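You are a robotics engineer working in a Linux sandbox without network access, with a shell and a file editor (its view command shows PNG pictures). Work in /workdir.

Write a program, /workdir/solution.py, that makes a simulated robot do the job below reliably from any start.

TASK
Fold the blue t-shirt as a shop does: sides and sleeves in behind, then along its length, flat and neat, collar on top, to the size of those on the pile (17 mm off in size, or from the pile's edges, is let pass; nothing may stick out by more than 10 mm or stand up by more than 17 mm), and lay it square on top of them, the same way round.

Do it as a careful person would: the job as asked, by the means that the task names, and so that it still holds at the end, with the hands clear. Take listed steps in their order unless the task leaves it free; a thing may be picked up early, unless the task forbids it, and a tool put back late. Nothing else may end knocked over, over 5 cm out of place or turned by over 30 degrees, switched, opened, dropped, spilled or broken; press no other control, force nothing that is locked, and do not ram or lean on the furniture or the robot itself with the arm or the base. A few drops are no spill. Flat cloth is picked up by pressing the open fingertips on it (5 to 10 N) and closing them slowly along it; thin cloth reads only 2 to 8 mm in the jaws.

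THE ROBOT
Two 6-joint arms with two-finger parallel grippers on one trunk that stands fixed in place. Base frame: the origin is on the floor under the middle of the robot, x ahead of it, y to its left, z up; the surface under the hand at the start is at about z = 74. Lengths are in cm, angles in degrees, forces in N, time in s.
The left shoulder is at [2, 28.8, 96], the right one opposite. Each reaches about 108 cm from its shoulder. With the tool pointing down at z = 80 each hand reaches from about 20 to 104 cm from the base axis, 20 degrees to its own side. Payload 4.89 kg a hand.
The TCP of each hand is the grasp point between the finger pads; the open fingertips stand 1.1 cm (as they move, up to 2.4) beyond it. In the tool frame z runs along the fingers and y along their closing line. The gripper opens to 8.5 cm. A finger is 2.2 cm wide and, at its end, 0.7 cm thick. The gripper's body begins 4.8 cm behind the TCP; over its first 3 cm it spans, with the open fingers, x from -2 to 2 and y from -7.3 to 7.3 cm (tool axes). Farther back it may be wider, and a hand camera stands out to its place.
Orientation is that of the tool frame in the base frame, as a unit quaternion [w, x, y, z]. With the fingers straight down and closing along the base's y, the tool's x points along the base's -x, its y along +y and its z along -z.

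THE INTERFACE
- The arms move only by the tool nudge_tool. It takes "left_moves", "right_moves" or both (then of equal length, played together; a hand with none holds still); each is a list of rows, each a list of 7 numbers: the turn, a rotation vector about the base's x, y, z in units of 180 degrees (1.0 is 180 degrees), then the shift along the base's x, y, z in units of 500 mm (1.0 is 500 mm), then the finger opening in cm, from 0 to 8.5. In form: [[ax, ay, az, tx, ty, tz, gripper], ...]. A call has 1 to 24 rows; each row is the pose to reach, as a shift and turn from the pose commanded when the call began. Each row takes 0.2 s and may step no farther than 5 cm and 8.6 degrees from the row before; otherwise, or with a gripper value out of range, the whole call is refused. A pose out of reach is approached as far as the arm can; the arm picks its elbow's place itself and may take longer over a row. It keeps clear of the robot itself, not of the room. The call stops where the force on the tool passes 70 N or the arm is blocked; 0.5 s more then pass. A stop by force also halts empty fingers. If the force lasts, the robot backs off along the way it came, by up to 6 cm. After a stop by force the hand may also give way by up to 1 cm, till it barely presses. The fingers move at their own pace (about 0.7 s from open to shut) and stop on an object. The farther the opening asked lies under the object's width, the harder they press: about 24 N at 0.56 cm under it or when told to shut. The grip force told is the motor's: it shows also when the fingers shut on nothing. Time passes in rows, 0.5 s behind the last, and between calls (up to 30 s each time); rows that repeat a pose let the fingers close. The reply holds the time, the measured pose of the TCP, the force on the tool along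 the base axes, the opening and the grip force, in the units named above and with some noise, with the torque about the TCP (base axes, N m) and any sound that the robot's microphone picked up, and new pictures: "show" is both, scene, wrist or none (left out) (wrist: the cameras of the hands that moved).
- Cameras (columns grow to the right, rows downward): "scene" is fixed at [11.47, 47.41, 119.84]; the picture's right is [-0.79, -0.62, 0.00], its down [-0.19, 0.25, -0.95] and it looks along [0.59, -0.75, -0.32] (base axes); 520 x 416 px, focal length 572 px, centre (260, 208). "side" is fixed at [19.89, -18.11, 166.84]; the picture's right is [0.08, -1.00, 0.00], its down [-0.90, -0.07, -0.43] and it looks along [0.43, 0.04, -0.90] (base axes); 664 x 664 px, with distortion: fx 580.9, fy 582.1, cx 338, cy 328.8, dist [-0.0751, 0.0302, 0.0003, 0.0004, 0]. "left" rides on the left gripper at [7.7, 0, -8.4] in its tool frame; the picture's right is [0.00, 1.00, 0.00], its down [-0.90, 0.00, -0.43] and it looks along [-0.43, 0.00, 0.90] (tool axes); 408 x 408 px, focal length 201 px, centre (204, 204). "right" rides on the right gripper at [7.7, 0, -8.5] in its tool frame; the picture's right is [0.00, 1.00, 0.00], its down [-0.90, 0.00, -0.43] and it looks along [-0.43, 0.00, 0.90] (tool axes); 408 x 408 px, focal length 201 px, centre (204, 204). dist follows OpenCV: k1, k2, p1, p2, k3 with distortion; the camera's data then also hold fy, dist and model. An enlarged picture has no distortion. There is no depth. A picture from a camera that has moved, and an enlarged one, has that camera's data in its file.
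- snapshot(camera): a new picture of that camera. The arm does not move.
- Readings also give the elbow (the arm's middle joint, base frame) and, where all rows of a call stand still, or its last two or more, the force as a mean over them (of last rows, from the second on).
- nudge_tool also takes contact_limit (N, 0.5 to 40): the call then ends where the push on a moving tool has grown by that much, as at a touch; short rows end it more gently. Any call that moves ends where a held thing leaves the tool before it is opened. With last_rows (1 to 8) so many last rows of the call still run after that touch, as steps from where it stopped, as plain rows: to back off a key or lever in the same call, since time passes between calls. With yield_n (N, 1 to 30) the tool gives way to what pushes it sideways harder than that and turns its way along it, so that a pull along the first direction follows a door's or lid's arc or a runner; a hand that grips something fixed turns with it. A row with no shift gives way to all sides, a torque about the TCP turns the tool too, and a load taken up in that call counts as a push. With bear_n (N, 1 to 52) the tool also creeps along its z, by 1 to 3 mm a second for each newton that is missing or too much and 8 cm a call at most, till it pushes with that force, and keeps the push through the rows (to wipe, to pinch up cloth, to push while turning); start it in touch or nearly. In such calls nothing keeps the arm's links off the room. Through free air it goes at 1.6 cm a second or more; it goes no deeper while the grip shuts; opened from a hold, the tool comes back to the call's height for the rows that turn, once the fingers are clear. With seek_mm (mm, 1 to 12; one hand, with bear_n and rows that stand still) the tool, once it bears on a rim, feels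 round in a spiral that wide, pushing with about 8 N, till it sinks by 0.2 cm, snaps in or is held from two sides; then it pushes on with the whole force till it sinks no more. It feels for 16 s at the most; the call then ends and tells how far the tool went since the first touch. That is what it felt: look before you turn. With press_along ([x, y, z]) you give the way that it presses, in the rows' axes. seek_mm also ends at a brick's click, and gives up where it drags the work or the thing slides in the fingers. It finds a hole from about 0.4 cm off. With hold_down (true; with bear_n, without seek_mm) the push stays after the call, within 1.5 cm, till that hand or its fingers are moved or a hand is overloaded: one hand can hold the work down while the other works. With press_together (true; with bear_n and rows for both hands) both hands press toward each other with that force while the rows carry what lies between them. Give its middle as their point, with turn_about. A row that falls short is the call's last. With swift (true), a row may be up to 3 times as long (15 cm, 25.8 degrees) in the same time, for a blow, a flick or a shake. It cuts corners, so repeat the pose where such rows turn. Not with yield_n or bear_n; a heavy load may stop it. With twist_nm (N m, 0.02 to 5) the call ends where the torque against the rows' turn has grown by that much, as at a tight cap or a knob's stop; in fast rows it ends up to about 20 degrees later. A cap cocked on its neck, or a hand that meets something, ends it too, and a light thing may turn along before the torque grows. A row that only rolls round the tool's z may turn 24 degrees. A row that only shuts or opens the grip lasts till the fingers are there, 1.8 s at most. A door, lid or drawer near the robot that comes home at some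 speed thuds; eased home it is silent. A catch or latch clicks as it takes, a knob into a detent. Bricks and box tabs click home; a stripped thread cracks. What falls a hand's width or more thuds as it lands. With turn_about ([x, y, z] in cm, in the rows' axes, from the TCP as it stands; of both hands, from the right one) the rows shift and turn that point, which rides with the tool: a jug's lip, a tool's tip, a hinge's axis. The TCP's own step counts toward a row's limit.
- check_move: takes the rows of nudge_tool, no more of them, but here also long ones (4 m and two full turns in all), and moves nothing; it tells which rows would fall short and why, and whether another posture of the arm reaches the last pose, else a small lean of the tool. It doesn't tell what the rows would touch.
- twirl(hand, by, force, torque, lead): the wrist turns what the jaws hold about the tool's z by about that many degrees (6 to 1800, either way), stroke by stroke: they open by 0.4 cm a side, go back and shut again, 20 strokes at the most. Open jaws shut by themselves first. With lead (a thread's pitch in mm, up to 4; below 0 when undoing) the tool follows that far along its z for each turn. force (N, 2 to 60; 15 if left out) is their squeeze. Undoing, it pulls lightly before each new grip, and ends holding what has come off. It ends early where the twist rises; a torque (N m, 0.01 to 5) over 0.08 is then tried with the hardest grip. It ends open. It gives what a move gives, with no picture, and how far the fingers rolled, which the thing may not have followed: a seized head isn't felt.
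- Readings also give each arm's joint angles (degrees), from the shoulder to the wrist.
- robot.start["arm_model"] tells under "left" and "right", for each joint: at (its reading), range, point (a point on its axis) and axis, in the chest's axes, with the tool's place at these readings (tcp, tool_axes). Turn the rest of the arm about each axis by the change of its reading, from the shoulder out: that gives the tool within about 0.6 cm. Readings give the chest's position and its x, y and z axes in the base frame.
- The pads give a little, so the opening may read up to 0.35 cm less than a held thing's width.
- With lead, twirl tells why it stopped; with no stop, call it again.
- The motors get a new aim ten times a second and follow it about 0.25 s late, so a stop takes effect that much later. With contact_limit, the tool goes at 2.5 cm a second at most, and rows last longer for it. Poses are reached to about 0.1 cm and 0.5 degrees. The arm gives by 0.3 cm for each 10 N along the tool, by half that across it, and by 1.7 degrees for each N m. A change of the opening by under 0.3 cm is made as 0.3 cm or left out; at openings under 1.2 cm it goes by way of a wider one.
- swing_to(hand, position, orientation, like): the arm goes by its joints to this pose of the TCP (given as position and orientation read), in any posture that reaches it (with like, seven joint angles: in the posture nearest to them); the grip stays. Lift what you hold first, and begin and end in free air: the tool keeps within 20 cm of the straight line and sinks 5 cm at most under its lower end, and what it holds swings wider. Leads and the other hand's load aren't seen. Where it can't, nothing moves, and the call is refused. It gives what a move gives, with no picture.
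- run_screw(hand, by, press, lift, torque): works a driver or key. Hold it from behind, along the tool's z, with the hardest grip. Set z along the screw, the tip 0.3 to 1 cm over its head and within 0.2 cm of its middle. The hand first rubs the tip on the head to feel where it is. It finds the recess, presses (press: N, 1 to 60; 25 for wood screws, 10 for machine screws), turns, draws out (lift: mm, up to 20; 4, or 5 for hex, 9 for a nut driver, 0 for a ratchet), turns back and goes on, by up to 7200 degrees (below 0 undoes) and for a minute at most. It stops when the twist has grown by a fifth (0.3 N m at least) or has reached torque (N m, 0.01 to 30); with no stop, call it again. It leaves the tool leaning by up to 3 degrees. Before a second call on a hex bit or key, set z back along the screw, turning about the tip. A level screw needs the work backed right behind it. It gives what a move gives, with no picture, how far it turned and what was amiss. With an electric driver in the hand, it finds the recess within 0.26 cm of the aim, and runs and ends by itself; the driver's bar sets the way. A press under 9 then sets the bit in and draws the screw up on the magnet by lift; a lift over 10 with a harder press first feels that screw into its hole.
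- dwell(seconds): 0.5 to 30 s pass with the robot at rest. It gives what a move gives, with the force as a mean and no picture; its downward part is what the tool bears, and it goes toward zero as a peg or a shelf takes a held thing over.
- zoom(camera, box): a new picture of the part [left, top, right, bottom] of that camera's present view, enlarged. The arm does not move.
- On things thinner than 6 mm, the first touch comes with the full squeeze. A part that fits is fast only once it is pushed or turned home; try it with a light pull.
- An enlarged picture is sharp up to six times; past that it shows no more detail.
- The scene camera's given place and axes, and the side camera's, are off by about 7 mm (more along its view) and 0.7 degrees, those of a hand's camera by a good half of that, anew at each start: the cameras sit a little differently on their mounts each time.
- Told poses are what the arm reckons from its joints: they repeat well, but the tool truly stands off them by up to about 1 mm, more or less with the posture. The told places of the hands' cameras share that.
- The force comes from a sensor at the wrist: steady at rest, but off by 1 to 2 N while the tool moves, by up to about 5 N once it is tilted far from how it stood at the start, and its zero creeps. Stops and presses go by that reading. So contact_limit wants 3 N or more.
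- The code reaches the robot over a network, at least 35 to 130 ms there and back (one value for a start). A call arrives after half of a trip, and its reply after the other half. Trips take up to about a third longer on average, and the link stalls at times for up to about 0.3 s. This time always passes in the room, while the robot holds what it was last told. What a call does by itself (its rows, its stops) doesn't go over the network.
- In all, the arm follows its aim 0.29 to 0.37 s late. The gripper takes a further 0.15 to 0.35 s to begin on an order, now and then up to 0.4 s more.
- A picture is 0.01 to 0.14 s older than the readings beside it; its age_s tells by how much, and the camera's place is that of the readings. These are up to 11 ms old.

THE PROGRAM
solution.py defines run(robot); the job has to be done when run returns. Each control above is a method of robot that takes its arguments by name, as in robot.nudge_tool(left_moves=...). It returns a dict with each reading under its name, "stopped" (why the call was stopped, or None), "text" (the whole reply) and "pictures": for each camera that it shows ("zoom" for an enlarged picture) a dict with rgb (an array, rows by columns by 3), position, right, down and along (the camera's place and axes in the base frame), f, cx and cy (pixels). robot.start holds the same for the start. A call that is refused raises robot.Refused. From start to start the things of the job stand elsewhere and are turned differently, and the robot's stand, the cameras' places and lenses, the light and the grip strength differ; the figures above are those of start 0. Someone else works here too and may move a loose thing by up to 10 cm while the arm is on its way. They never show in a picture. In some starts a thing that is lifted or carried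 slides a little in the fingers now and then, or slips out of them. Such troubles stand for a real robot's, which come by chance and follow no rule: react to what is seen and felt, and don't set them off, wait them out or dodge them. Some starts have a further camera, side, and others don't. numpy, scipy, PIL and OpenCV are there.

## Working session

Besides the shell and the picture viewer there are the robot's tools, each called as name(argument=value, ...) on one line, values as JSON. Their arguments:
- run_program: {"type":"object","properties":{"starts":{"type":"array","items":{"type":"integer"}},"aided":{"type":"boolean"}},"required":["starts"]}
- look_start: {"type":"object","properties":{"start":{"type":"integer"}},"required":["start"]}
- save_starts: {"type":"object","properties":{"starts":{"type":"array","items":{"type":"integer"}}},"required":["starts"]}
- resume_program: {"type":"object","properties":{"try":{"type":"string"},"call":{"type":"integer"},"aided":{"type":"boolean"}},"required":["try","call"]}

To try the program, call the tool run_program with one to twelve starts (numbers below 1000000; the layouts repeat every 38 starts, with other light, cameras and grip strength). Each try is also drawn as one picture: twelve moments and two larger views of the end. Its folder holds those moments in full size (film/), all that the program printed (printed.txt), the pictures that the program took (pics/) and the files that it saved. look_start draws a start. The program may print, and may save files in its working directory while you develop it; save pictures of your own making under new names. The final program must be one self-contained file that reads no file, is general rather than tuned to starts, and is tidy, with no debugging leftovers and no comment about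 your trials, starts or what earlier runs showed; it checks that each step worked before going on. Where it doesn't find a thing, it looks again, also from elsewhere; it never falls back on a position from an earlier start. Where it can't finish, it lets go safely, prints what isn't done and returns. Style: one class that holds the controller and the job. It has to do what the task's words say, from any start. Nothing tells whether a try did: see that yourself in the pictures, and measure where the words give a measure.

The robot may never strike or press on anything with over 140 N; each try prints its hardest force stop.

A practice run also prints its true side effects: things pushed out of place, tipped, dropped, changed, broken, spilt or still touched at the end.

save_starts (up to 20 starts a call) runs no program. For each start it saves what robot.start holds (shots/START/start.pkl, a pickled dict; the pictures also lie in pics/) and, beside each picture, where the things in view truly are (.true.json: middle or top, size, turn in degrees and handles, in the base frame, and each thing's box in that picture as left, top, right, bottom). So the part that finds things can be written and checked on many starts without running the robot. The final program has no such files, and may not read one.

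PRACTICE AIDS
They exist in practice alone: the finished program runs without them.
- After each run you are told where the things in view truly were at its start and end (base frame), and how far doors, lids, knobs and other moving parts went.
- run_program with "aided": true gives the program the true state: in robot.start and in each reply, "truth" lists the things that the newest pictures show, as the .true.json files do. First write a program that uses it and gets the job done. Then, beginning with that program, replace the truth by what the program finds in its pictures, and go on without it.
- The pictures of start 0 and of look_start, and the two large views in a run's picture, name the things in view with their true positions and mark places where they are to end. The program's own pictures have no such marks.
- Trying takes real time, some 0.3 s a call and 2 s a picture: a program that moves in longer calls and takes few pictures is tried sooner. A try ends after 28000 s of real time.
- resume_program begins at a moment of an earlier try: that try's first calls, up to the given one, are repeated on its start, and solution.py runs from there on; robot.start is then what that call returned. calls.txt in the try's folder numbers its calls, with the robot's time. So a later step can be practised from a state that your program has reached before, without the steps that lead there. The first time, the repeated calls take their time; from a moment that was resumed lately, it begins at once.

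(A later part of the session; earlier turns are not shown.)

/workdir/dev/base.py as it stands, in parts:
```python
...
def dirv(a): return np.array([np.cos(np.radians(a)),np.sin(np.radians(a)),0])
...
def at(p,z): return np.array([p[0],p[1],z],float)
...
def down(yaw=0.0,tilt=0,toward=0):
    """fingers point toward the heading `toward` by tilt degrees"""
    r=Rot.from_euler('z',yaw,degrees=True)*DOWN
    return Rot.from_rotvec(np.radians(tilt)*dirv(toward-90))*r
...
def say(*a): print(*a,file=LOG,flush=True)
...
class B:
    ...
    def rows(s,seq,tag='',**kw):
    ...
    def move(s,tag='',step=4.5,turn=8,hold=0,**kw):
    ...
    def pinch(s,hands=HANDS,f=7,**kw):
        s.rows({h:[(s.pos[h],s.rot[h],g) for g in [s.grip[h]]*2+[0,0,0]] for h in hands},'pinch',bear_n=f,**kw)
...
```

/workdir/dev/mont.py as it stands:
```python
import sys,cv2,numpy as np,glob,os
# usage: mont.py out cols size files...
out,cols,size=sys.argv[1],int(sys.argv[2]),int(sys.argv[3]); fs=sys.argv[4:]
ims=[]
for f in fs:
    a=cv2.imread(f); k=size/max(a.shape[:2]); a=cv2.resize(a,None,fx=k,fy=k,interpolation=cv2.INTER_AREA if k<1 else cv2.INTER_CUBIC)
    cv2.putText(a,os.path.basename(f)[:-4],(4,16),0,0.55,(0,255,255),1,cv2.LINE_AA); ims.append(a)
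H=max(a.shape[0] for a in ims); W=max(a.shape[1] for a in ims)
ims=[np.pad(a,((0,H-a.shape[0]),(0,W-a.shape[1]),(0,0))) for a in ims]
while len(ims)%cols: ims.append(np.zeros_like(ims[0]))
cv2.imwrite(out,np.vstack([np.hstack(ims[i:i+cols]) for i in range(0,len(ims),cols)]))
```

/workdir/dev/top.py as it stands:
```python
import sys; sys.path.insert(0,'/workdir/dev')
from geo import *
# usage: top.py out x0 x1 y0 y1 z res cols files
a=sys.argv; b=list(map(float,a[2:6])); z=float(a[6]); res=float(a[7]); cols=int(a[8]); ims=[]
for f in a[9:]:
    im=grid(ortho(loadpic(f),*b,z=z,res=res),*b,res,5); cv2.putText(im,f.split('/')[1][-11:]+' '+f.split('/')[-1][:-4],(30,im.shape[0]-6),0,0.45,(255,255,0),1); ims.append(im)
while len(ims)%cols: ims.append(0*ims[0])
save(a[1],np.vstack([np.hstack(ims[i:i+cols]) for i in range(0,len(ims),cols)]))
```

View /workdir/out/a.png

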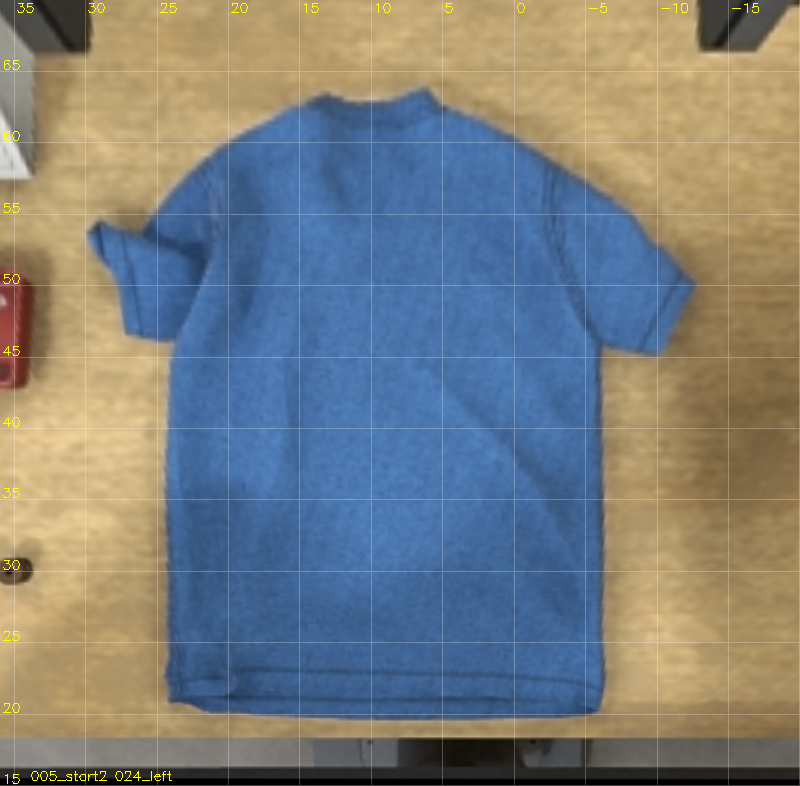

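```bash
cd /workdir; cat > dev/e4.py <<'E'
def sidefold(b,yf,sgn,pts):
    """pts: hand -> (x, edge y); sgn: +1 if the flap moves toward +y"""
    G={h:np.array([x,y+sgn*0.7,76.7]) for h,(x,y) in pts.items()}
    b.move('above',**{h:[(G[h]+[0,0,8],down(0),3.0),(G[h],None,None)] for h in G})
    b.pinch(show='wrist')
    seq={}
    for h,(x,y) in pts.items():
        r=abs(y-yf)-2.2; p0=b.pos[h]; seq[h]=[]
        for a in np.linspace(0,np.pi,11)[1:]:
            f=(1-np.cos(a))/2
            yy=p0[1]+(yf+sgn*(r-0.5)-p0[1])*f
            seq[h].append((np.array([x,yy,76.6+1.2*f+0.8*r*np.sin(a)]),b.rot[h],0))
    b.rows(seq,'fold',show='both')
    b.move('open',**{h:(None,None,2.0) for h in G})
    b.move('up',**{h:[(b.pos[h]+[0,sgn*1.5,2],None,None),(b.pos[h]+[0,sgn*2,12],None,None)] for h in G},show='scene')
def run(robot):
    b=B(robot)
    b.move('ready',left=((47,0,92),down(0),3),right=((24,-8,92),down(0),3))
    sidefold(b,-0.1,1,{'left':(47.7,-11.3),'right':(21.6,-6.1)})
    b.move('look',left=((40,9,108),down(0),8.5),right=((24,-12,100),None,None),show='wrist')
    b.move('ready',left=((48,24,92),down(0),3),right=((24,20,92),down(0),3))
    sidefold(b,18.3,-1,{'left':(48.7,27.6),'right':(22.2,24.3)})
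    b.move('look',left=((40,9,108),down(0),8.5),right=((24,-12,100),None,None),show='both')
E
cat dev/base.py dev/e4.py > solution.py
```

```text
(no output)
```

resume_program(try="005_start2", call=21, aided=true)

```text
start 2: the program ran to its end; ended at 88 s after 14 calls; force stops 0; side effects: none; picture: runs/006_start2/film.png
truly, at the start (base frame, cm): blue t-shirt middle [49.7, -1.8, 76.6], its own corners (two of the hem, then the upper outer ends) [[51.6, -1.6, 74.1], [46.1, 2.2, 74.1], [42.6, 4.5, 74.5], [58.8, -5.6, 74.1]], the middle of its top edge [44.8, 8.7, 74.1], 24% lying open; folded yellow t-shirt middle [54.2, -45.6, 77.1], turned -88.0 degrees; folded grey t-shirt middle [55.2, -45.1, 75.0], turned -91.0 degrees; scrap tray middle [47.5, 39.0, 75.1], turned -94.0 degrees; worn drive wheel middle [30.5, 35.0, 74.8], turned -90.0 degrees; new drive wheel middle [34.5, 42.0, 74.8], turned -90.0 degrees
truly, at the end (base frame, cm): blue t-shirt middle [42.8, 9.3, 74.9], its own corners (two of the hem, then the upper outer ends) [[21.0, 5.5, 75.5], [21.1, 14.1, 74.7], [47.6, 15.7, 77.0], [46.9, 5.0, 76.3]], the middle of its top edge [63.5, 9.2, 74.2], 56% lying open; worn drive wheel middle [30.5, 35.0, 74.8], turned -90.0 degrees
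```

```bash
cd /workdir; d=$(ls -d runs/* | tail -1); echo $d; ls $d $d/pics | grep -v json | tr '\n' ' '; cat $d/log.txt | cut -c1-200
```

```text
runs/006_start2
runs/006_start2: calls.txt film film.png log.txt pics printed.txt solution.py  runs/006_start2/pics: 029_side.png 033_left.png 033_right.png 034_left.png 034_right.png 034_scene.png 036_scene.png 037_left.png 037_right.png 041_left.png 041_right.png 042_left.png 042_right.png 042_scene.png 044_scene.png 045_left.png 045_right.png 045_scene.png [1] ready t=61.8 | l [47.1, -0.1, 92.0] F[-0.3, 0.2, 0.3] w2.95 g0.1 | r [24.0, -8.0, 92.0] F[0.4, -0.5, -0.1] w3.02 g0.0
    T [[21.1, -5.5, 76.0], [21.7, 23.3, 75.4], [52.8, 29.3, 75.3], [50.3, -9.4, 74.5]] [63.8, 9.6, 74.2] 77.2 0.89
[2] above t=63.7 | l [47.8, -10.7, 76.8] F[-0.2, -0.8, 2.1] w2.95 g0.0 | r [21.6, -5.5, 76.7] F[0.4, -0.1, 0.2] w3.02 g0.0
    T [[21.0, -5.4, 76.0], [21.7, 23.3, 75.4], [52.8, 29.3, 75.3], [50.2, -9.5, 74.1]] [63.8, 9.6, 74.2] 77.2 0.9
[3] pinch t=66.0 | l [47.8, -10.7, 76.8] F[-0.8, 0.6, 5.5] w0.25 g28.0 | r [21.6, -5.3, 76.6] F[-0.4, 1.3, 7.4] w0.25 g27.8
    T [[20.7, -5.3, 75.7], [21.4, 22.3, 75.3], [52.7, 29.3, 75.3], [50.3, -10.5, 74.1]] [63.5, 9.1, 74.2] 77.1 0.89
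[4] fold t=68.8 | l [47.6, 8.4, 77.6] F[-0.2, -0.2, 0.6] w0.25 g27.7 | r [21.6, 3.1, 77.6] F[0.1, -0.3, 0.6] w0.25 g27.7
    T [[20.7, 3.1, 76.7], [21.4, 22.4, 75.3], [52.7, 29.3, 75.3], [47.8, 5.3, 76.3]] [63.5, 9.2, 74.2] 77.6 0.71
[5] open t=70.1 | l [47.6, 8.4, 77.6] F[-0.3, 0.2, 0.1] w2.05 g0.1 | r [21.6, 3.1, 77.6] F[0.2, 0.0, 0.1] w2.05 g0.1
    T [[21.1, 3.1, 76.9], [21.4, 22.4, 75.3], [52.7, 29.3, 75.3], [47.9, 4.8, 76.4]] [63.5, 9.2, 74.2] 77.5 0.71
[6] up t=71.7 | l [47.6, 10.4, 89.6] F[-0.5, -0.5, 0.3] w2.05 g0.2 | r [21.6, 5.1, 89.6] F[-0.2, 0.0, -0.2] w2.05 g0.0
    T [[21.0, 5.0, 75.5], [21.4, 22.4, 75.3], [52.7, 29.3, 75.3], [46.9, 5.0, 76.4]] [63.5, 9.2, 74.2] 77.4 0.72
[7] look t=73.5 | l [39.9, 9.0, 107.7] F[-0.6, -0.4, 0.5] w8.5 g0.1 | r [23.9, -12.1, 99.7] F[-0.3, -0.1, 0.3] w2.05 g0.1
    T [[21.0, 5.0, 75.5], [21.4, 22.4, 75.3], [52.7, 29.3, 75.3], [46.9, 5.0, 76.4]] [63.5, 9.2, 74.2] 77.4 0.72
[8] ready t=76.0 | l [47.9, 24.1, 91.7] F[-0.2, -0.1, 0.4] w2.95 g0.1 | r [24.0, 19.9, 91.8] F[-0.2, -0.3, -0.2] w3.02 g0.0
    T [[21.0, 5.0, 75.5], [21.4, 22.4, 75.3], [52.7, 29.3, 75.3], [46.9, 5.0, 76.4]] [63.5, 9.2, 74.2] 77.4 0.72
[9] above t=77.5 | l [48.6, 27.0, 76.5] F[-1.4, -0.4, 5.5] w2.95 g0.5 | r [22.1, 23.5, 76.6] F[-2.0, 0.1, 6.6] w3.02 g0.8
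    T [[21.0, 5.0, 75.5], [21.2, 22.3, 74.2], [51.9, 29.4, 75.7], [46.9, 5.0, 76.4]] [63.5, 9.2, 74.2] 77.4 0.71
[10] pinch t=79.9 | l [48.7, 26.9, 76.6] F[-0.9, -0.1, 7.3] w0.29 g27.7 | r [22.2, 23.5, 76.6] F[-0.3, -1.1, 6.9] w0.25 g27.9
    T [[21.0, 5.6, 75.5], [21.3, 23.4, 74.1], [51.7, 30.3, 75.1], [46.9, 5.1, 76.3]] [63.5, 9.2, 74.2] 77.5 0.72
[11] fold t=82.6 | l [48.6, 11.7, 77.6] F[-0.2, 0.3, 0.2] w0.29 g27.9 | r [22.2, 15.0, 77.6] F[-0.2, 0.1, 0.7] w0.25 g27.9
    T [[21.0, 5.5, 75.5], [21.3, 14.9, 75.1], [47.6, 15.0, 77.0], [46.9, 5.0, 76.3]] [63.5, 9.2, 74.2] 79.1 0.56
[12] open t=84.2 | l [48.6, 11.7, 77.6] F[-0.2, 0.1, 0.7] w1.94 g0.1 | r [22.2, 15.0, 77.6] F[-0.6, 0.0, 0.4] w2.05 g0.0
    T [[21.0, 5.5, 75.5], [21.2, 14.4, 75.1], [47.6, 15.8, 77.2], [47.0, 5.0, 76.3]] [63.5, 9.2, 74.2] 78.7 0.56
[13] up t=85.8 | l [48.6, 9.7, 89.6] F[-0.6, -0.7, 0.2] w1.94 g0.0 | r [22.2, 13.0, 89.6] F[-0.5, -0.4, -0.4] w2.05 g0.1
    T [[21.0, 5.5, 75.5], [21.1, 14.1, 74.7], [47.6, 15.7, 77.0], [46.9, 5.0, 76.3]] [63.5, 9.2, 74.2] 78.7 0.56
[14] look t=88.0 | l [39.9, 9.0, 107.8] F[-0.4, -0.1, -0.5] w8.53 g0.0 | r [24.0, -12.0, 99.8] F[-0.1, 0.4, -0.1] w2.05 g0.0
    T [[21.0, 5.5, 75.5], [21.1, 14.1, 74.7], [47.6, 15.7, 77.0], [46.9, 5.0, 76.3]] [63.5, 9.2, 74.2] 78.7 0.56
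```

```bash
cd /workdir; p=runs/006_start2/pics; python3 dev/top.py out/b.png 17 67 -12 32 74.6 0.1 2 $p/037_left.png $p/045_left.png; python3 dev/mont.py out/c.png 4 440 $p/033_left.png $p/033_right.png $p/034_left.png $p/034_right.png $p/042_left.png $p/042_right.png $p/036_scene.png $p/045_scene.png; python3 -c "
import cv2,numpy as np
b=cv2.imread('out/b.png');c=cv2.imread('out/c.png'); c=cv2.resize(c,None,fx=.75,fy=.75,interpolation=cv2.INTER_AREA); b=np.pad(b,((0,0),(0,c.shape[1]-b.shape[1]),(0,0))); cv2.imwrite('out/a.png',np.vstack([b,c]))"
```

```text
(no output)
```

View /workdir/out/a.png

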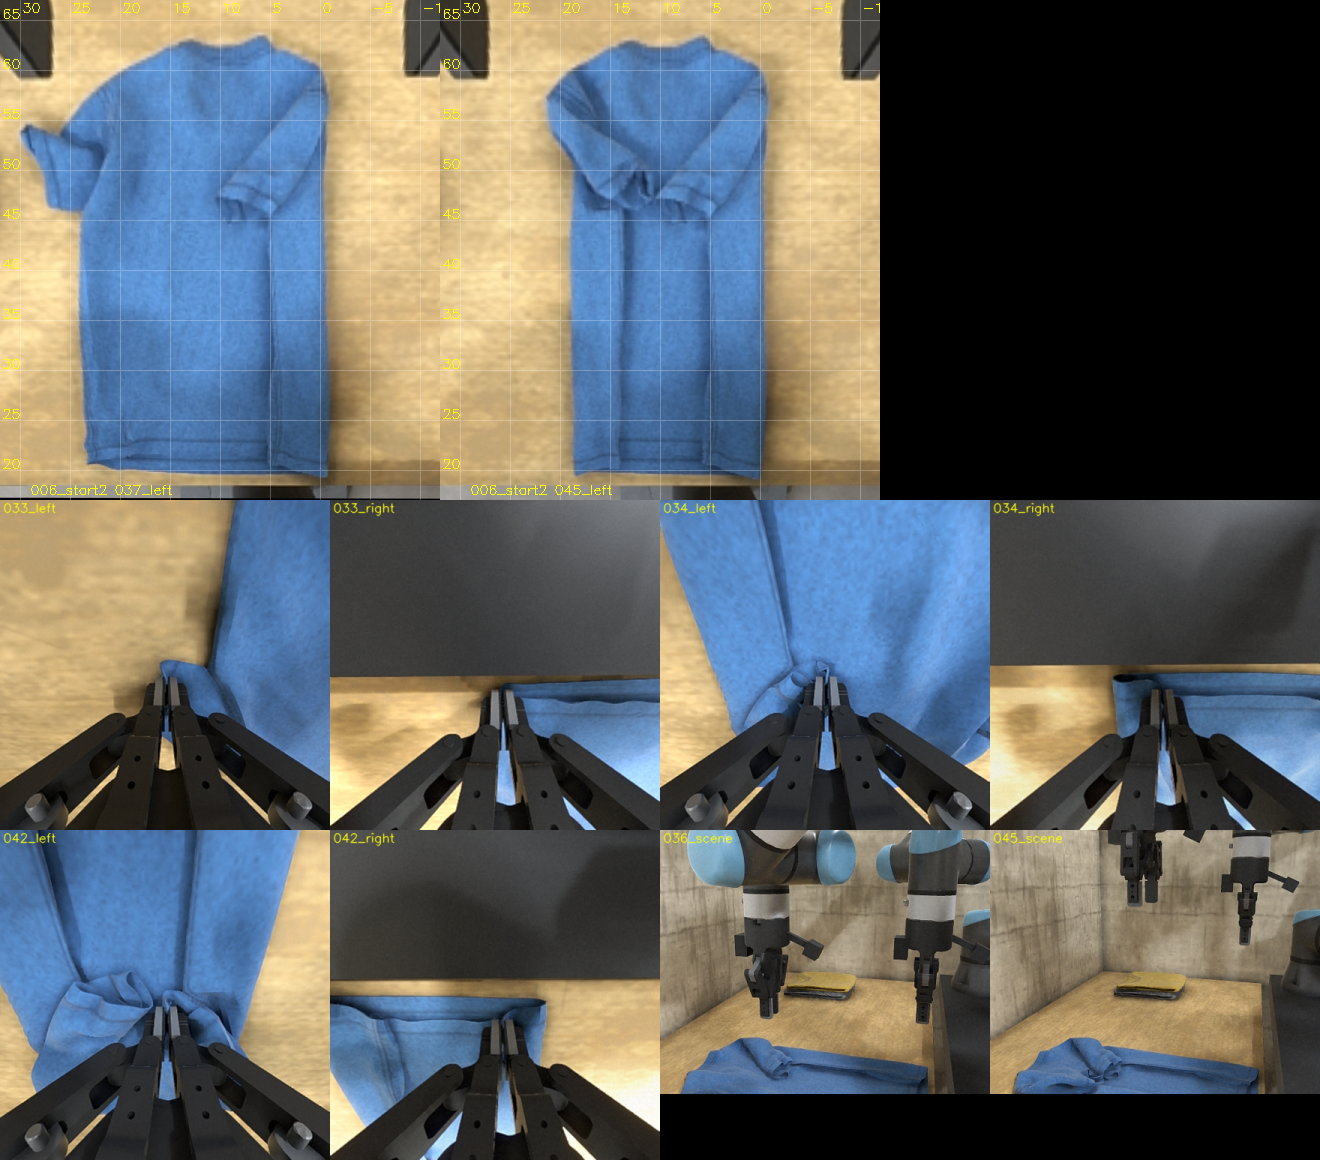

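```bash
cd /workdir; tail -1 runs/006_start2/calls.txt; cat > dev/e5.py <<'E'
def run(robot):
    b=B(robot); yc=9.1
    G={'left':np.array([20.4,yc+6.8,76.8]),'right':np.array([20.4,yc-6.8,76.8])}; Y={'left':-90,'right':90}
    b.move('above',**{h:[(G[h]+[4,0,12],down(Y[h]),3.0),(G[h]+[0,0,6],None,None),(G[h],None,None)] for h in G})
    b.pinch(show='wrist')
    seq={}
    for h in G:
        p0=b.pos[h]; seq[h]=[]
        for a in np.linspace(0,np.pi,17)[1:]:
            f=(1-np.cos(a))/2
            seq[h].append((np.array([p0[0]+(58.3-p0[0])*f,p0[1],76.6+1.8*f+14*np.sin(a)]),b.rot[h],0))
    b.rows(seq,'fold',show='both')
    b.move('open',**{h:(None,None,2.0) for h in G})
    b.move('up',**{h:[(b.pos[h]+[1.5,0,2],None,None),(b.pos[h]+[2,0,12],None,None)] for h in G})
    b.move('look',left=((44,14,105),down(0),8.5),right=((61,-6,92),None,4.5),show='both')
    b.move('away',left=((30,30,100),down(-60,40,-60),8.5),right=[((61.4,yc,86),None,4.5),((61.4,yc,77.2),None,4.5)])
    b.pinch(['right'],f=9,show='wrist')
    p0=b.pos['right'].copy()
    b.move('lift',step=3,right=[(p0+[-3,0,10],None,None),(p0+[-10,0,19],None,None),(p0+[-18,0,30],None,None)],left=(None,None,None),show='both')
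    c=np.array([54.2,-45.6,0]); d=dirv(2); near=c-d*11.45
    b.move('carry',right=[((44,-18,107),down(0),None),(at(near+d*0.5,107),down(-88),None)],left=((45,-5,100),down(-90,40,-90),None),hold=3,show='both')
    seq=[(at(near+d*0.5,z),b.rot['right'],0) for z in (105,103,101.5)]
    for a in np.linspace(np.pi/2,0.07,12)[1:]:
        seq.append((at(near+d*(0.5+20*np.cos(a)),78.2+2.45+20.5*np.sin(a)),b.rot['right'],0))
    b.rows({'right':seq,'left':[(b.pos['left'],b.rot['left'],8.5)]},'lay',show='both')
    b.move('open',right=(None,None,2.5))
    p0=b.pos['right']
    b.move('up',right=[(p0+d*1.5+[0,0,2],None,None),(p0+d*2+[0,0,12],None,None),((50,-43,105),down(0),8.5)],left=(None,None,None),show='both')
E
cat dev/base.py dev/e5.py > solution.py
```

```text
35 88.0 s nudge_tool
```

resume_program(try="006_start2", call=35, aided=true)

```text
start 2: the program ran to its end; ended at 128 s after 14 calls; force stops 0; side effects: none; picture: runs/007_start2/film.png
truly, at the start (base frame, cm): blue t-shirt middle [49.7, -1.8, 76.6], its own corners (two of the hem, then the upper outer ends) [[51.6, -1.6, 74.1], [46.1, 2.2, 74.1], [42.6, 4.5, 74.5], [58.8, -5.6, 74.1]], the middle of its top edge [44.8, 8.7, 74.1], 24% lying open; folded yellow t-shirt middle [54.2, -45.6, 77.1], turned -88.0 degrees; folded grey t-shirt middle [55.2, -45.1, 75.0], turned -91.0 degrees; scrap tray middle [47.5, 39.0, 75.1], turned -94.0 degrees; worn drive wheel middle [30.5, 35.0, 74.8], turned -90.0 degrees; new drive wheel middle [34.5, 42.0, 74.8], turned -90.0 degrees
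truly, at the end (base frame, cm): blue t-shirt middle [42.8, 9.3, 74.9], its own corners (two of the hem, then the upper outer ends) [[21.0, 5.5, 75.5], [21.1, 14.1, 74.7], [47.6, 15.7, 77.0], [46.9, 5.1, 76.4]], the middle of its top edge [63.5, 9.2, 74.2], 56% lying open; folded yellow t-shirt middle [54.2, -45.6, 77.1], turned -88.0 degrees; folded grey t-shirt middle [55.2, -45.1, 75.0], turned -91.0 degrees
```

```bash
cd /workdir; d=$(ls -d runs/* | tail -1); echo $d; ls $d/pics | grep -v json | tr '\n' ' '; cat $d/log.txt | cut -c1-200
```

```text
runs/007_start2
049_left.png 049_right.png 049_scene.png 051_left.png 051_right.png 053_left.png 053_right.png 053_scene.png 056_left.png 056_right.png 056_scene.png 058_right.png 059_left.png 059_right.png 059_scene.png 061_left.png 061_right.png 061_scene.png 062_left.png 062_right.png 062_scene.png 064_left.png 064_right.png 064_scene.png [1] above t=91.7 | l [20.5, 15.9, 81.2] F[-0.1, 0.2, 0.3] w2.99 g0.1 | r [20.3, 2.3, 79.8] F[0.1, -0.5, 0.1] w3.02 g0.0
    ! ["left hand out of reach, approached as far as the arm can: row 15 (row 15: the arm would meet the robot's body; short by 1.4 cm and 0.0 degrees)"]
    T [[21.0, 5.5, 75.5], [21.1, 14.1, 74.7], [47.6, 15.7, 77.0], [46.9, 5.0, 76.3]] [63.5, 9.2, 74.2] 78.7 0.56
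[2] pinch t=93.9 | l [20.5, 15.9, 80.4] F[-0.4, 0.3, 0.1] w0.0 g22.6 | r [20.4, 2.3, 79.0] F[0.2, -0.1, 0.6] w0.0 g20.7
    T [[21.0, 5.5, 75.5], [21.1, 14.1, 74.7], [47.6, 15.7, 77.0], [46.9, 5.0, 76.3]] [63.5, 9.2, 74.2] 78.7 0.56
[3] fold t=97.8 | l [58.3, 15.9, 78.4] F[-0.1, 0.0, 0.8] w0.0 g22.7 | r [58.3, 2.3, 78.4] F[-0.6, 0.0, 0.7] w0.0 g20.6
    T [[21.0, 5.5, 75.5], [21.2, 14.1, 74.7], [47.6, 15.7, 77.0], [47.0, 5.1, 76.4]] [63.5, 9.2, 74.2] 78.7 0.56
[4] open t=99.4 | l [58.3, 15.9, 78.4] F[-0.3, 0.1, 0.3] w2.02 g0.1 | r [58.3, 2.3, 78.4] F[0.2, -0.3, 0.3] w2.02 g0.1
    T [[21.0, 5.5, 75.5], [21.1, 14.1, 74.7], [47.6, 15.7, 77.0], [46.9, 5.1, 76.4]] [63.5, 9.2, 74.2] 78.7 0.56
[5] up t=100.9 | l [60.3, 15.9, 90.4] F[-0.4, 0.1, 0.5] w2.02 g0.1 | r [60.3, 2.2, 90.4] F[-0.3, 0.1, -0.3] w2.02 g0.1
    T [[21.0, 5.5, 75.5], [21.1, 14.1, 74.7], [47.6, 15.7, 77.0], [46.9, 5.1, 76.4]] [63.5, 9.2, 74.2] 78.7 0.56
[6] look t=104.0 | l [44.0, 14.0, 105.0] F[0.0, 0.2, 0.5] w8.5 g0.0 | r [61.0, -6.0, 92.0] F[0.1, 0.5, 0.1] w4.46 g0.0
    T [[21.0, 5.5, 75.5], [21.1, 14.1, 74.7], [47.6, 15.7, 77.0], [46.9, 5.1, 76.4]] [63.5, 9.2, 74.2] 78.7 0.56
[7] away t=106.7 | l [30.4, 29.6, 100.1] F[0.3, -0.3, 1.4] w8.5 g0.2 | r [61.4, 9.1, 85.9] F[0.0, -0.3, 0.4] w4.46 g0.0
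    ! ["left hand out of reach, approached as far as the arm can: row 9 (row 9: the arm would meet the robot's body; short by 0.6 cm and 2.0 degrees)"]
    T [[21.0, 5.5, 75.5], [21.1, 14.1, 74.7], [47.6, 15.7, 77.0], [46.9, 5.1, 76.4]] [63.5, 9.2, 74.2] 78.7 0.56
[8] pinch t=109.1 | r [61.4, 9.1, 84.4] F[0.1, -0.3, 0.2] w0.0 g22.9
    T [[21.0, 5.5, 75.5], [21.1, 14.1, 74.7], [47.6, 15.7, 77.0], [46.9, 5.1, 76.4]] [63.5, 9.2, 74.2] 78.7 0.56
[9] lift t=112.5 | l [30.4, 29.6, 100.1] F[0.7, -0.6, 1.1] w8.5 g0.1 | r [43.4, 9.1, 114.4] F[0.0, -0.2, -0.4] w0.0 g22.6
    T [[21.0, 5.5, 75.5], [21.1, 14.1, 74.7], [47.6, 15.7, 77.0], [46.9, 5.1, 76.4]] [63.5, 9.2, 74.2] 78.7 0.56
[10] carry t=118.1 | l [45.3, -5.5, 100.1] F[-0.1, 0.8, 1.3] w8.5 g0.0 | r [43.2, -46.0, 107.0] F[-0.1, 0.0, -0.1] w0.0 g23.4
    T [[21.0, 5.5, 75.5], [21.1, 14.1, 74.7], [47.6, 15.7, 77.0], [46.9, 5.1, 76.4]] [63.5, 9.2, 74.2] 78.7 0.56
[11] carry t=119.2 | l [45.3, -5.4, 100.1] F[-0.4, 0.6, 1.2] w8.5 g0.2 | r [43.2, -46.0, 107.0] F[-0.4, 0.0, -0.4] w0.0 g22.7
    T [[21.0, 5.5, 75.5], [21.1, 14.1, 74.7], [47.6, 15.7, 77.0], [46.9, 5.1, 76.4]] [63.5, 9.2, 74.2] 78.7 0.56
[12] lay t=122.7 | r [63.2, -45.2, 82.1] F[-0.6, -0.1, 0.2] w0.0 g22.3 | l [45.3, -5.4, 100.1] F[0.4, 0.7, 1.4] w8.5 g0.0
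    T [[21.0, 5.5, 75.5], [21.1, 14.1, 74.7], [47.6, 15.7, 77.0], [46.9, 5.1, 76.4]] [63.5, 9.2, 74.2] 78.7 0.56
[13] open t=124.3 | r [63.2, -45.3, 82.1] F[-0.3, -0.3, -0.1] w2.48 g0.0
    T [[21.0, 5.5, 75.5], [21.1, 14.1, 74.7], [47.6, 15.7, 77.0], [46.9, 5.1, 76.4]] [63.5, 9.2, 74.2] 78.7 0.56
[14] up t=128.0 | l [45.3, -5.5, 100.0] F[0.4, 1.0, 1.8] w8.5 g0.0 | r [50.0, -43.0, 105.0] F[0.3, -0.2, -0.4] w8.53 g0.0
    T [[21.0, 5.5, 75.5], [21.1, 14.1, 74.7], [47.6, 15.7, 77.0], [46.9, 5.1, 76.4]] [63.5, 9.2, 74.2] 78.7 0.56
```

```bash
cd /workdir; cat >> dev/base.py <<'E'
    def ok(s,**T):
        a={h+'_moves':[[*((R*s.rot[h].inv()).as_rotvec()/np.pi).tolist(),*((np.asarray(p)-s.pos[h])/50).tolist(),float(g)]] for h,(p,R,g) in T.items()}
        t=s.r.check_move(**a)['text']; return 'every row is in reach' in t
E
python3 - <<'E'
s=open('/workdir/dev/e5.py').read()
s=s.replace("""    b.move('above',**{h:[(G[h]+[4,0,12],down(Y[h]),3.0),(G[h]+[0,0,6],None,None),(G[h],None,None)] for h in G})""",
"""    b.move('above',**{h:[(G[h]+[4,0,12],down(Y[h]),3.0)] for h in G})
    for tl in range(0,40,5):
        sh=np.array([2.4*np.sin(np.radians(tl)),0,-2.4*(1-np.cos(np.radians(tl)))])
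        if b.ok(**{h:(G[h]+sh+[-0.3,0,-0.3],down(Y[h],tl,180),3.0) for h in G}): break
    say('tilt',tl)
    b.move('above',**{h:[(G[h]+sh+[0,0,6],down(Y[h],tl,180),None),(G[h]+sh+[0,0,1.5*np.sin(np.radians(tl))],None,None)] for h in G})""")
s=s.replace("76.6+1.8*f+14*np.sin(a)]),b.rot[h],0)","76.6+1.8*f+14*np.sin(a)]),down(Y[h],tl*(1-f),180),0)")
s=s.replace("left=((30,30,100),down(-60,40,-60),8.5)","left=((42,34,100),down(-60,30,-60),8.5)")
open('/workdir/dev/e5.py','w').write(s)
E
cat dev/base.py dev/e5.py > solution.py
```

```text
(no output)
```

resume_program(try="006_start2", call=35, aided=true)

```text
start 2: the program ran to its end; ended at 131 s after 18 calls; force stops 0; side effects: none; picture: runs/008_start2/film.png
truly, at the start (base frame, cm): blue t-shirt middle [49.7, -1.8, 76.6], its own corners (two of the hem, then the upper outer ends) [[51.6, -1.6, 74.1], [46.1, 2.2, 74.1], [42.6, 4.5, 74.5], [58.8, -5.6, 74.1]], the middle of its top edge [44.8, 8.7, 74.1], 24% lying open; folded yellow t-shirt middle [54.2, -45.6, 77.1], turned -88.0 degrees; folded grey t-shirt middle [55.2, -45.1, 75.0], turned -91.0 degrees; scrap tray middle [47.5, 39.0, 75.1], turned -94.0 degrees; worn drive wheel middle [30.5, 35.0, 74.8], turned -90.0 degrees; new drive wheel middle [34.5, 42.0, 74.8], turned -90.0 degrees
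truly, at the end (base frame, cm): blue t-shirt middle [48.3, -40.5, 78.5], its own corners (two of the hem, then the upper outer ends) [[47.2, -27.0, 74.8], [52.1, -21.8, 75.5], [43.5, -52.8, 78.7], [40.7, -44.2, 81.0]], the middle of its top edge [63.3, -44.8, 80.1], 36% lying open; folded yellow t-shirt middle [54.2, -45.6, 77.1], turned -88.0 degrees; folded grey t-shirt middle [55.2, -45.1, 75.0], turned -91.0 degrees
```

```bash
cd /workdir; d=$(ls -d runs/* | tail -1); echo $d; ls $d/pics | grep -v json | tr '\n' ' '; cat $d/log.txt | cut -c1-170
```

```text
runs/008_start2
050_left.png 050_right.png 050_scene.png 057_left.png 057_right.png 058_left.png 058_right.png 058_scene.png 061_left.png 061_right.png 061_scene.png 063_right.png 064_left.png 064_right.png 064_scene.png 066_left.png 066_right.png 066_scene.png 067_left.png 067_right.png 067_scene.png 069_left.png 069_right.png 069_scene.png [1] above t=91.2 | l [24.5, 15.9, 88.8] F[0.6, -0.3, 0.4] w2.99 g0.1 | r [24.4, 2.2, 88.8] F[0.5, -0.2, -0.2] w3.02 g0.0
    T [[21.0, 5.5, 75.5], [21.1, 14.1, 74.7], [47.6, 15.7, 77.0], [46.9, 5.0, 76.3]] [63.5, 9.2, 74.2] 78.7 0.56
tilt 10
[2] above t=93.3 | l [20.8, 15.9, 77.1] F[-0.7, 0.6, 3.7] w2.99 g0.0 | r [20.8, 2.3, 77.2] F[0.0, 0.1, 1.3] w3.02 g0.0
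    T [[21.1, 5.3, 75.5], [21.1, 14.0, 74.3], [47.6, 15.7, 77.1], [46.9, 5.1, 76.3]] [63.5, 9.2, 74.2] 78.7 0.56
[3] pinch t=96.2 | l [20.8, 15.8, 76.8] F[1.0, 1.8, 7.1] w0.22 g28.2 | r [20.8, 2.3, 76.8] F[2.0, -0.3, 5.7] w0.0 g21.2
    T [[19.7, 5.4, 75.4], [20.1, 13.8, 74.2], [46.7, 15.8, 77.1], [45.9, 5.0, 76.4]] [62.5, 9.0, 74.2] 78.8 0.56
[4] fold t=100.2 | l [58.2, 15.9, 78.2] F[-0.5, -0.1, 1.1] w0.22 g27.6 | r [58.3, 2.3, 78.2] F[-0.2, -0.1, 0.5] w0.0 g21.0
    T [[42.7, 16.5, 78.3], [58.8, 13.3, 75.8], [48.8, 15.3, 76.0], [46.0, 5.3, 76.2]] [62.5, 8.9, 74.2] 79.0 0.32
[5] open t=101.8 | l [58.2, 15.9, 78.2] F[-0.2, 0.0, 0.4] w2.02 g0.0 | r [58.3, 2.3, 78.2] F[0.1, -0.1, 0.0] w2.02 g0.1
    T [[42.3, 16.6, 78.1], [58.1, 13.9, 77.1], [48.6, 15.3, 76.1], [45.9, 5.3, 76.2]] [62.5, 8.9, 74.2] 78.8 0.32
[6] up t=103.3 | l [60.2, 15.9, 90.2] F[0.0, 0.0, 0.3] w2.02 g0.1 | r [60.2, 2.3, 90.2] F[-0.3, -0.2, -0.4] w2.02 g0.1
    T [[42.3, 16.6, 78.1], [58.1, 13.9, 77.2], [48.6, 15.3, 76.1], [45.9, 5.3, 76.2]] [62.6, 8.9, 74.2] 78.8 0.32
[7] look t=106.6 | l [44.0, 14.1, 104.8] F[0.0, 0.0, 0.3] w8.53 g0.0 | r [60.9, -6.0, 91.8] F[-0.1, 0.2, 0.4] w4.46 g0.1
    T [[42.3, 16.6, 78.1], [58.1, 13.9, 77.2], [48.6, 15.3, 76.1], [45.9, 5.3, 76.2]] [62.6, 8.9, 74.2] 78.8 0.32
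[8] away t=109.5 | l [41.9, 34.1, 99.8] F[0.0, -0.6, 1.5] w8.53 g0.2 | r [61.3, 9.1, 77.0] F[-0.1, 0.1, 0.7] w4.46 g0.1
    T [[42.3, 16.6, 78.1], [58.1, 13.9, 77.2], [48.6, 15.3, 76.1], [45.9, 5.3, 76.2]] [62.6, 8.9, 74.2] 78.8 0.32
[9] pinch t=111.9 | r [61.4, 9.1, 76.5] F[-2.7, 0.3, 10.0] w0.25 g27.4
    T [[43.1, 16.4, 78.1], [58.9, 13.7, 77.0], [49.6, 15.3, 76.1], [47.2, 5.3, 76.2]] [61.4, 9.0, 74.4] 78.8 0.32
[10] lift t=115.2 | l [42.0, 34.1, 99.8] F[-0.1, -0.4, 1.6] w8.53 g0.0 | r [43.3, 9.1, 106.0] F[0.2, 0.3, -0.6] w0.25 g27.5
    T [[41.9, 17.2, 74.6], [42.2, 24.0, 74.2], [48.4, 17.2, 82.9], [40.1, 5.2, 83.0]] [43.3, 9.0, 103.9] 104.9 0.15
[11] carry t=120.7 | l [45.0, -5.0, 99.8] F[0.3, 0.8, 1.2] w8.53 g0.1 | r [43.2, -46.0, 106.5] F[-0.3, 0.4, -0.5] w0.25 g27.8
    T [[47.2, -27.0, 74.8], [51.6, -21.7, 75.6], [46.4, -50.3, 81.2], [36.0, -41.3, 82.4]] [43.2, -45.6, 104.3] 105.4 0.23
[12] carry t=121.9 | l [45.0, -5.0, 99.8] F[0.4, 0.6, 1.4] w8.53 g0.0 | r [43.2, -46.0, 106.5] F[-0.3, 0.5, -0.4] w0.25 g28.1
    T [[47.2, -27.0, 74.8], [52.1, -21.8, 75.4], [44.2, -51.5, 81.3], [36.1, -41.4, 82.3]] [43.2, -45.6, 104.3] 105.4 0.26
[13] lay t=125.4 | r [63.2, -45.3, 81.6] F[-0.3, 0.0, 0.3] w0.25 g27.3 | l [44.9, -4.9, 99.8] F[0.5, 1.2, 1.7] w8.53 g0.1
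    T [[47.2, -27.0, 74.8], [52.1, -21.8, 75.5], [43.5, -52.8, 78.7], [40.9, -44.1, 81.2]] [63.2, -44.9, 79.5] 83.6 0.36
[14] open t=127.0 | r [63.2, -45.3, 81.6] F[0.1, -0.1, 0.3] w2.52 g0.0
    T [[47.2, -27.0, 74.8], [52.1, -21.8, 75.5], [43.5, -52.8, 78.7], [40.7, -44.3, 81.0]] [62.3, -44.8, 79.9] 83.6 0.36
[15] up t=130.8 | l [44.9, -5.0, 99.8] F[0.4, 0.8, 1.4] w8.53 g0.1 | r [49.9, -43.1, 104.5] F[-0.1, -0.5, 0.0] w8.53 g0.1
    T [[47.2, -27.0, 74.8], [52.1, -21.8, 75.5], [43.5, -52.8, 78.7], [40.7, -44.2, 81.0]] [63.3, -44.8, 80.1] 83.6 0.36
```

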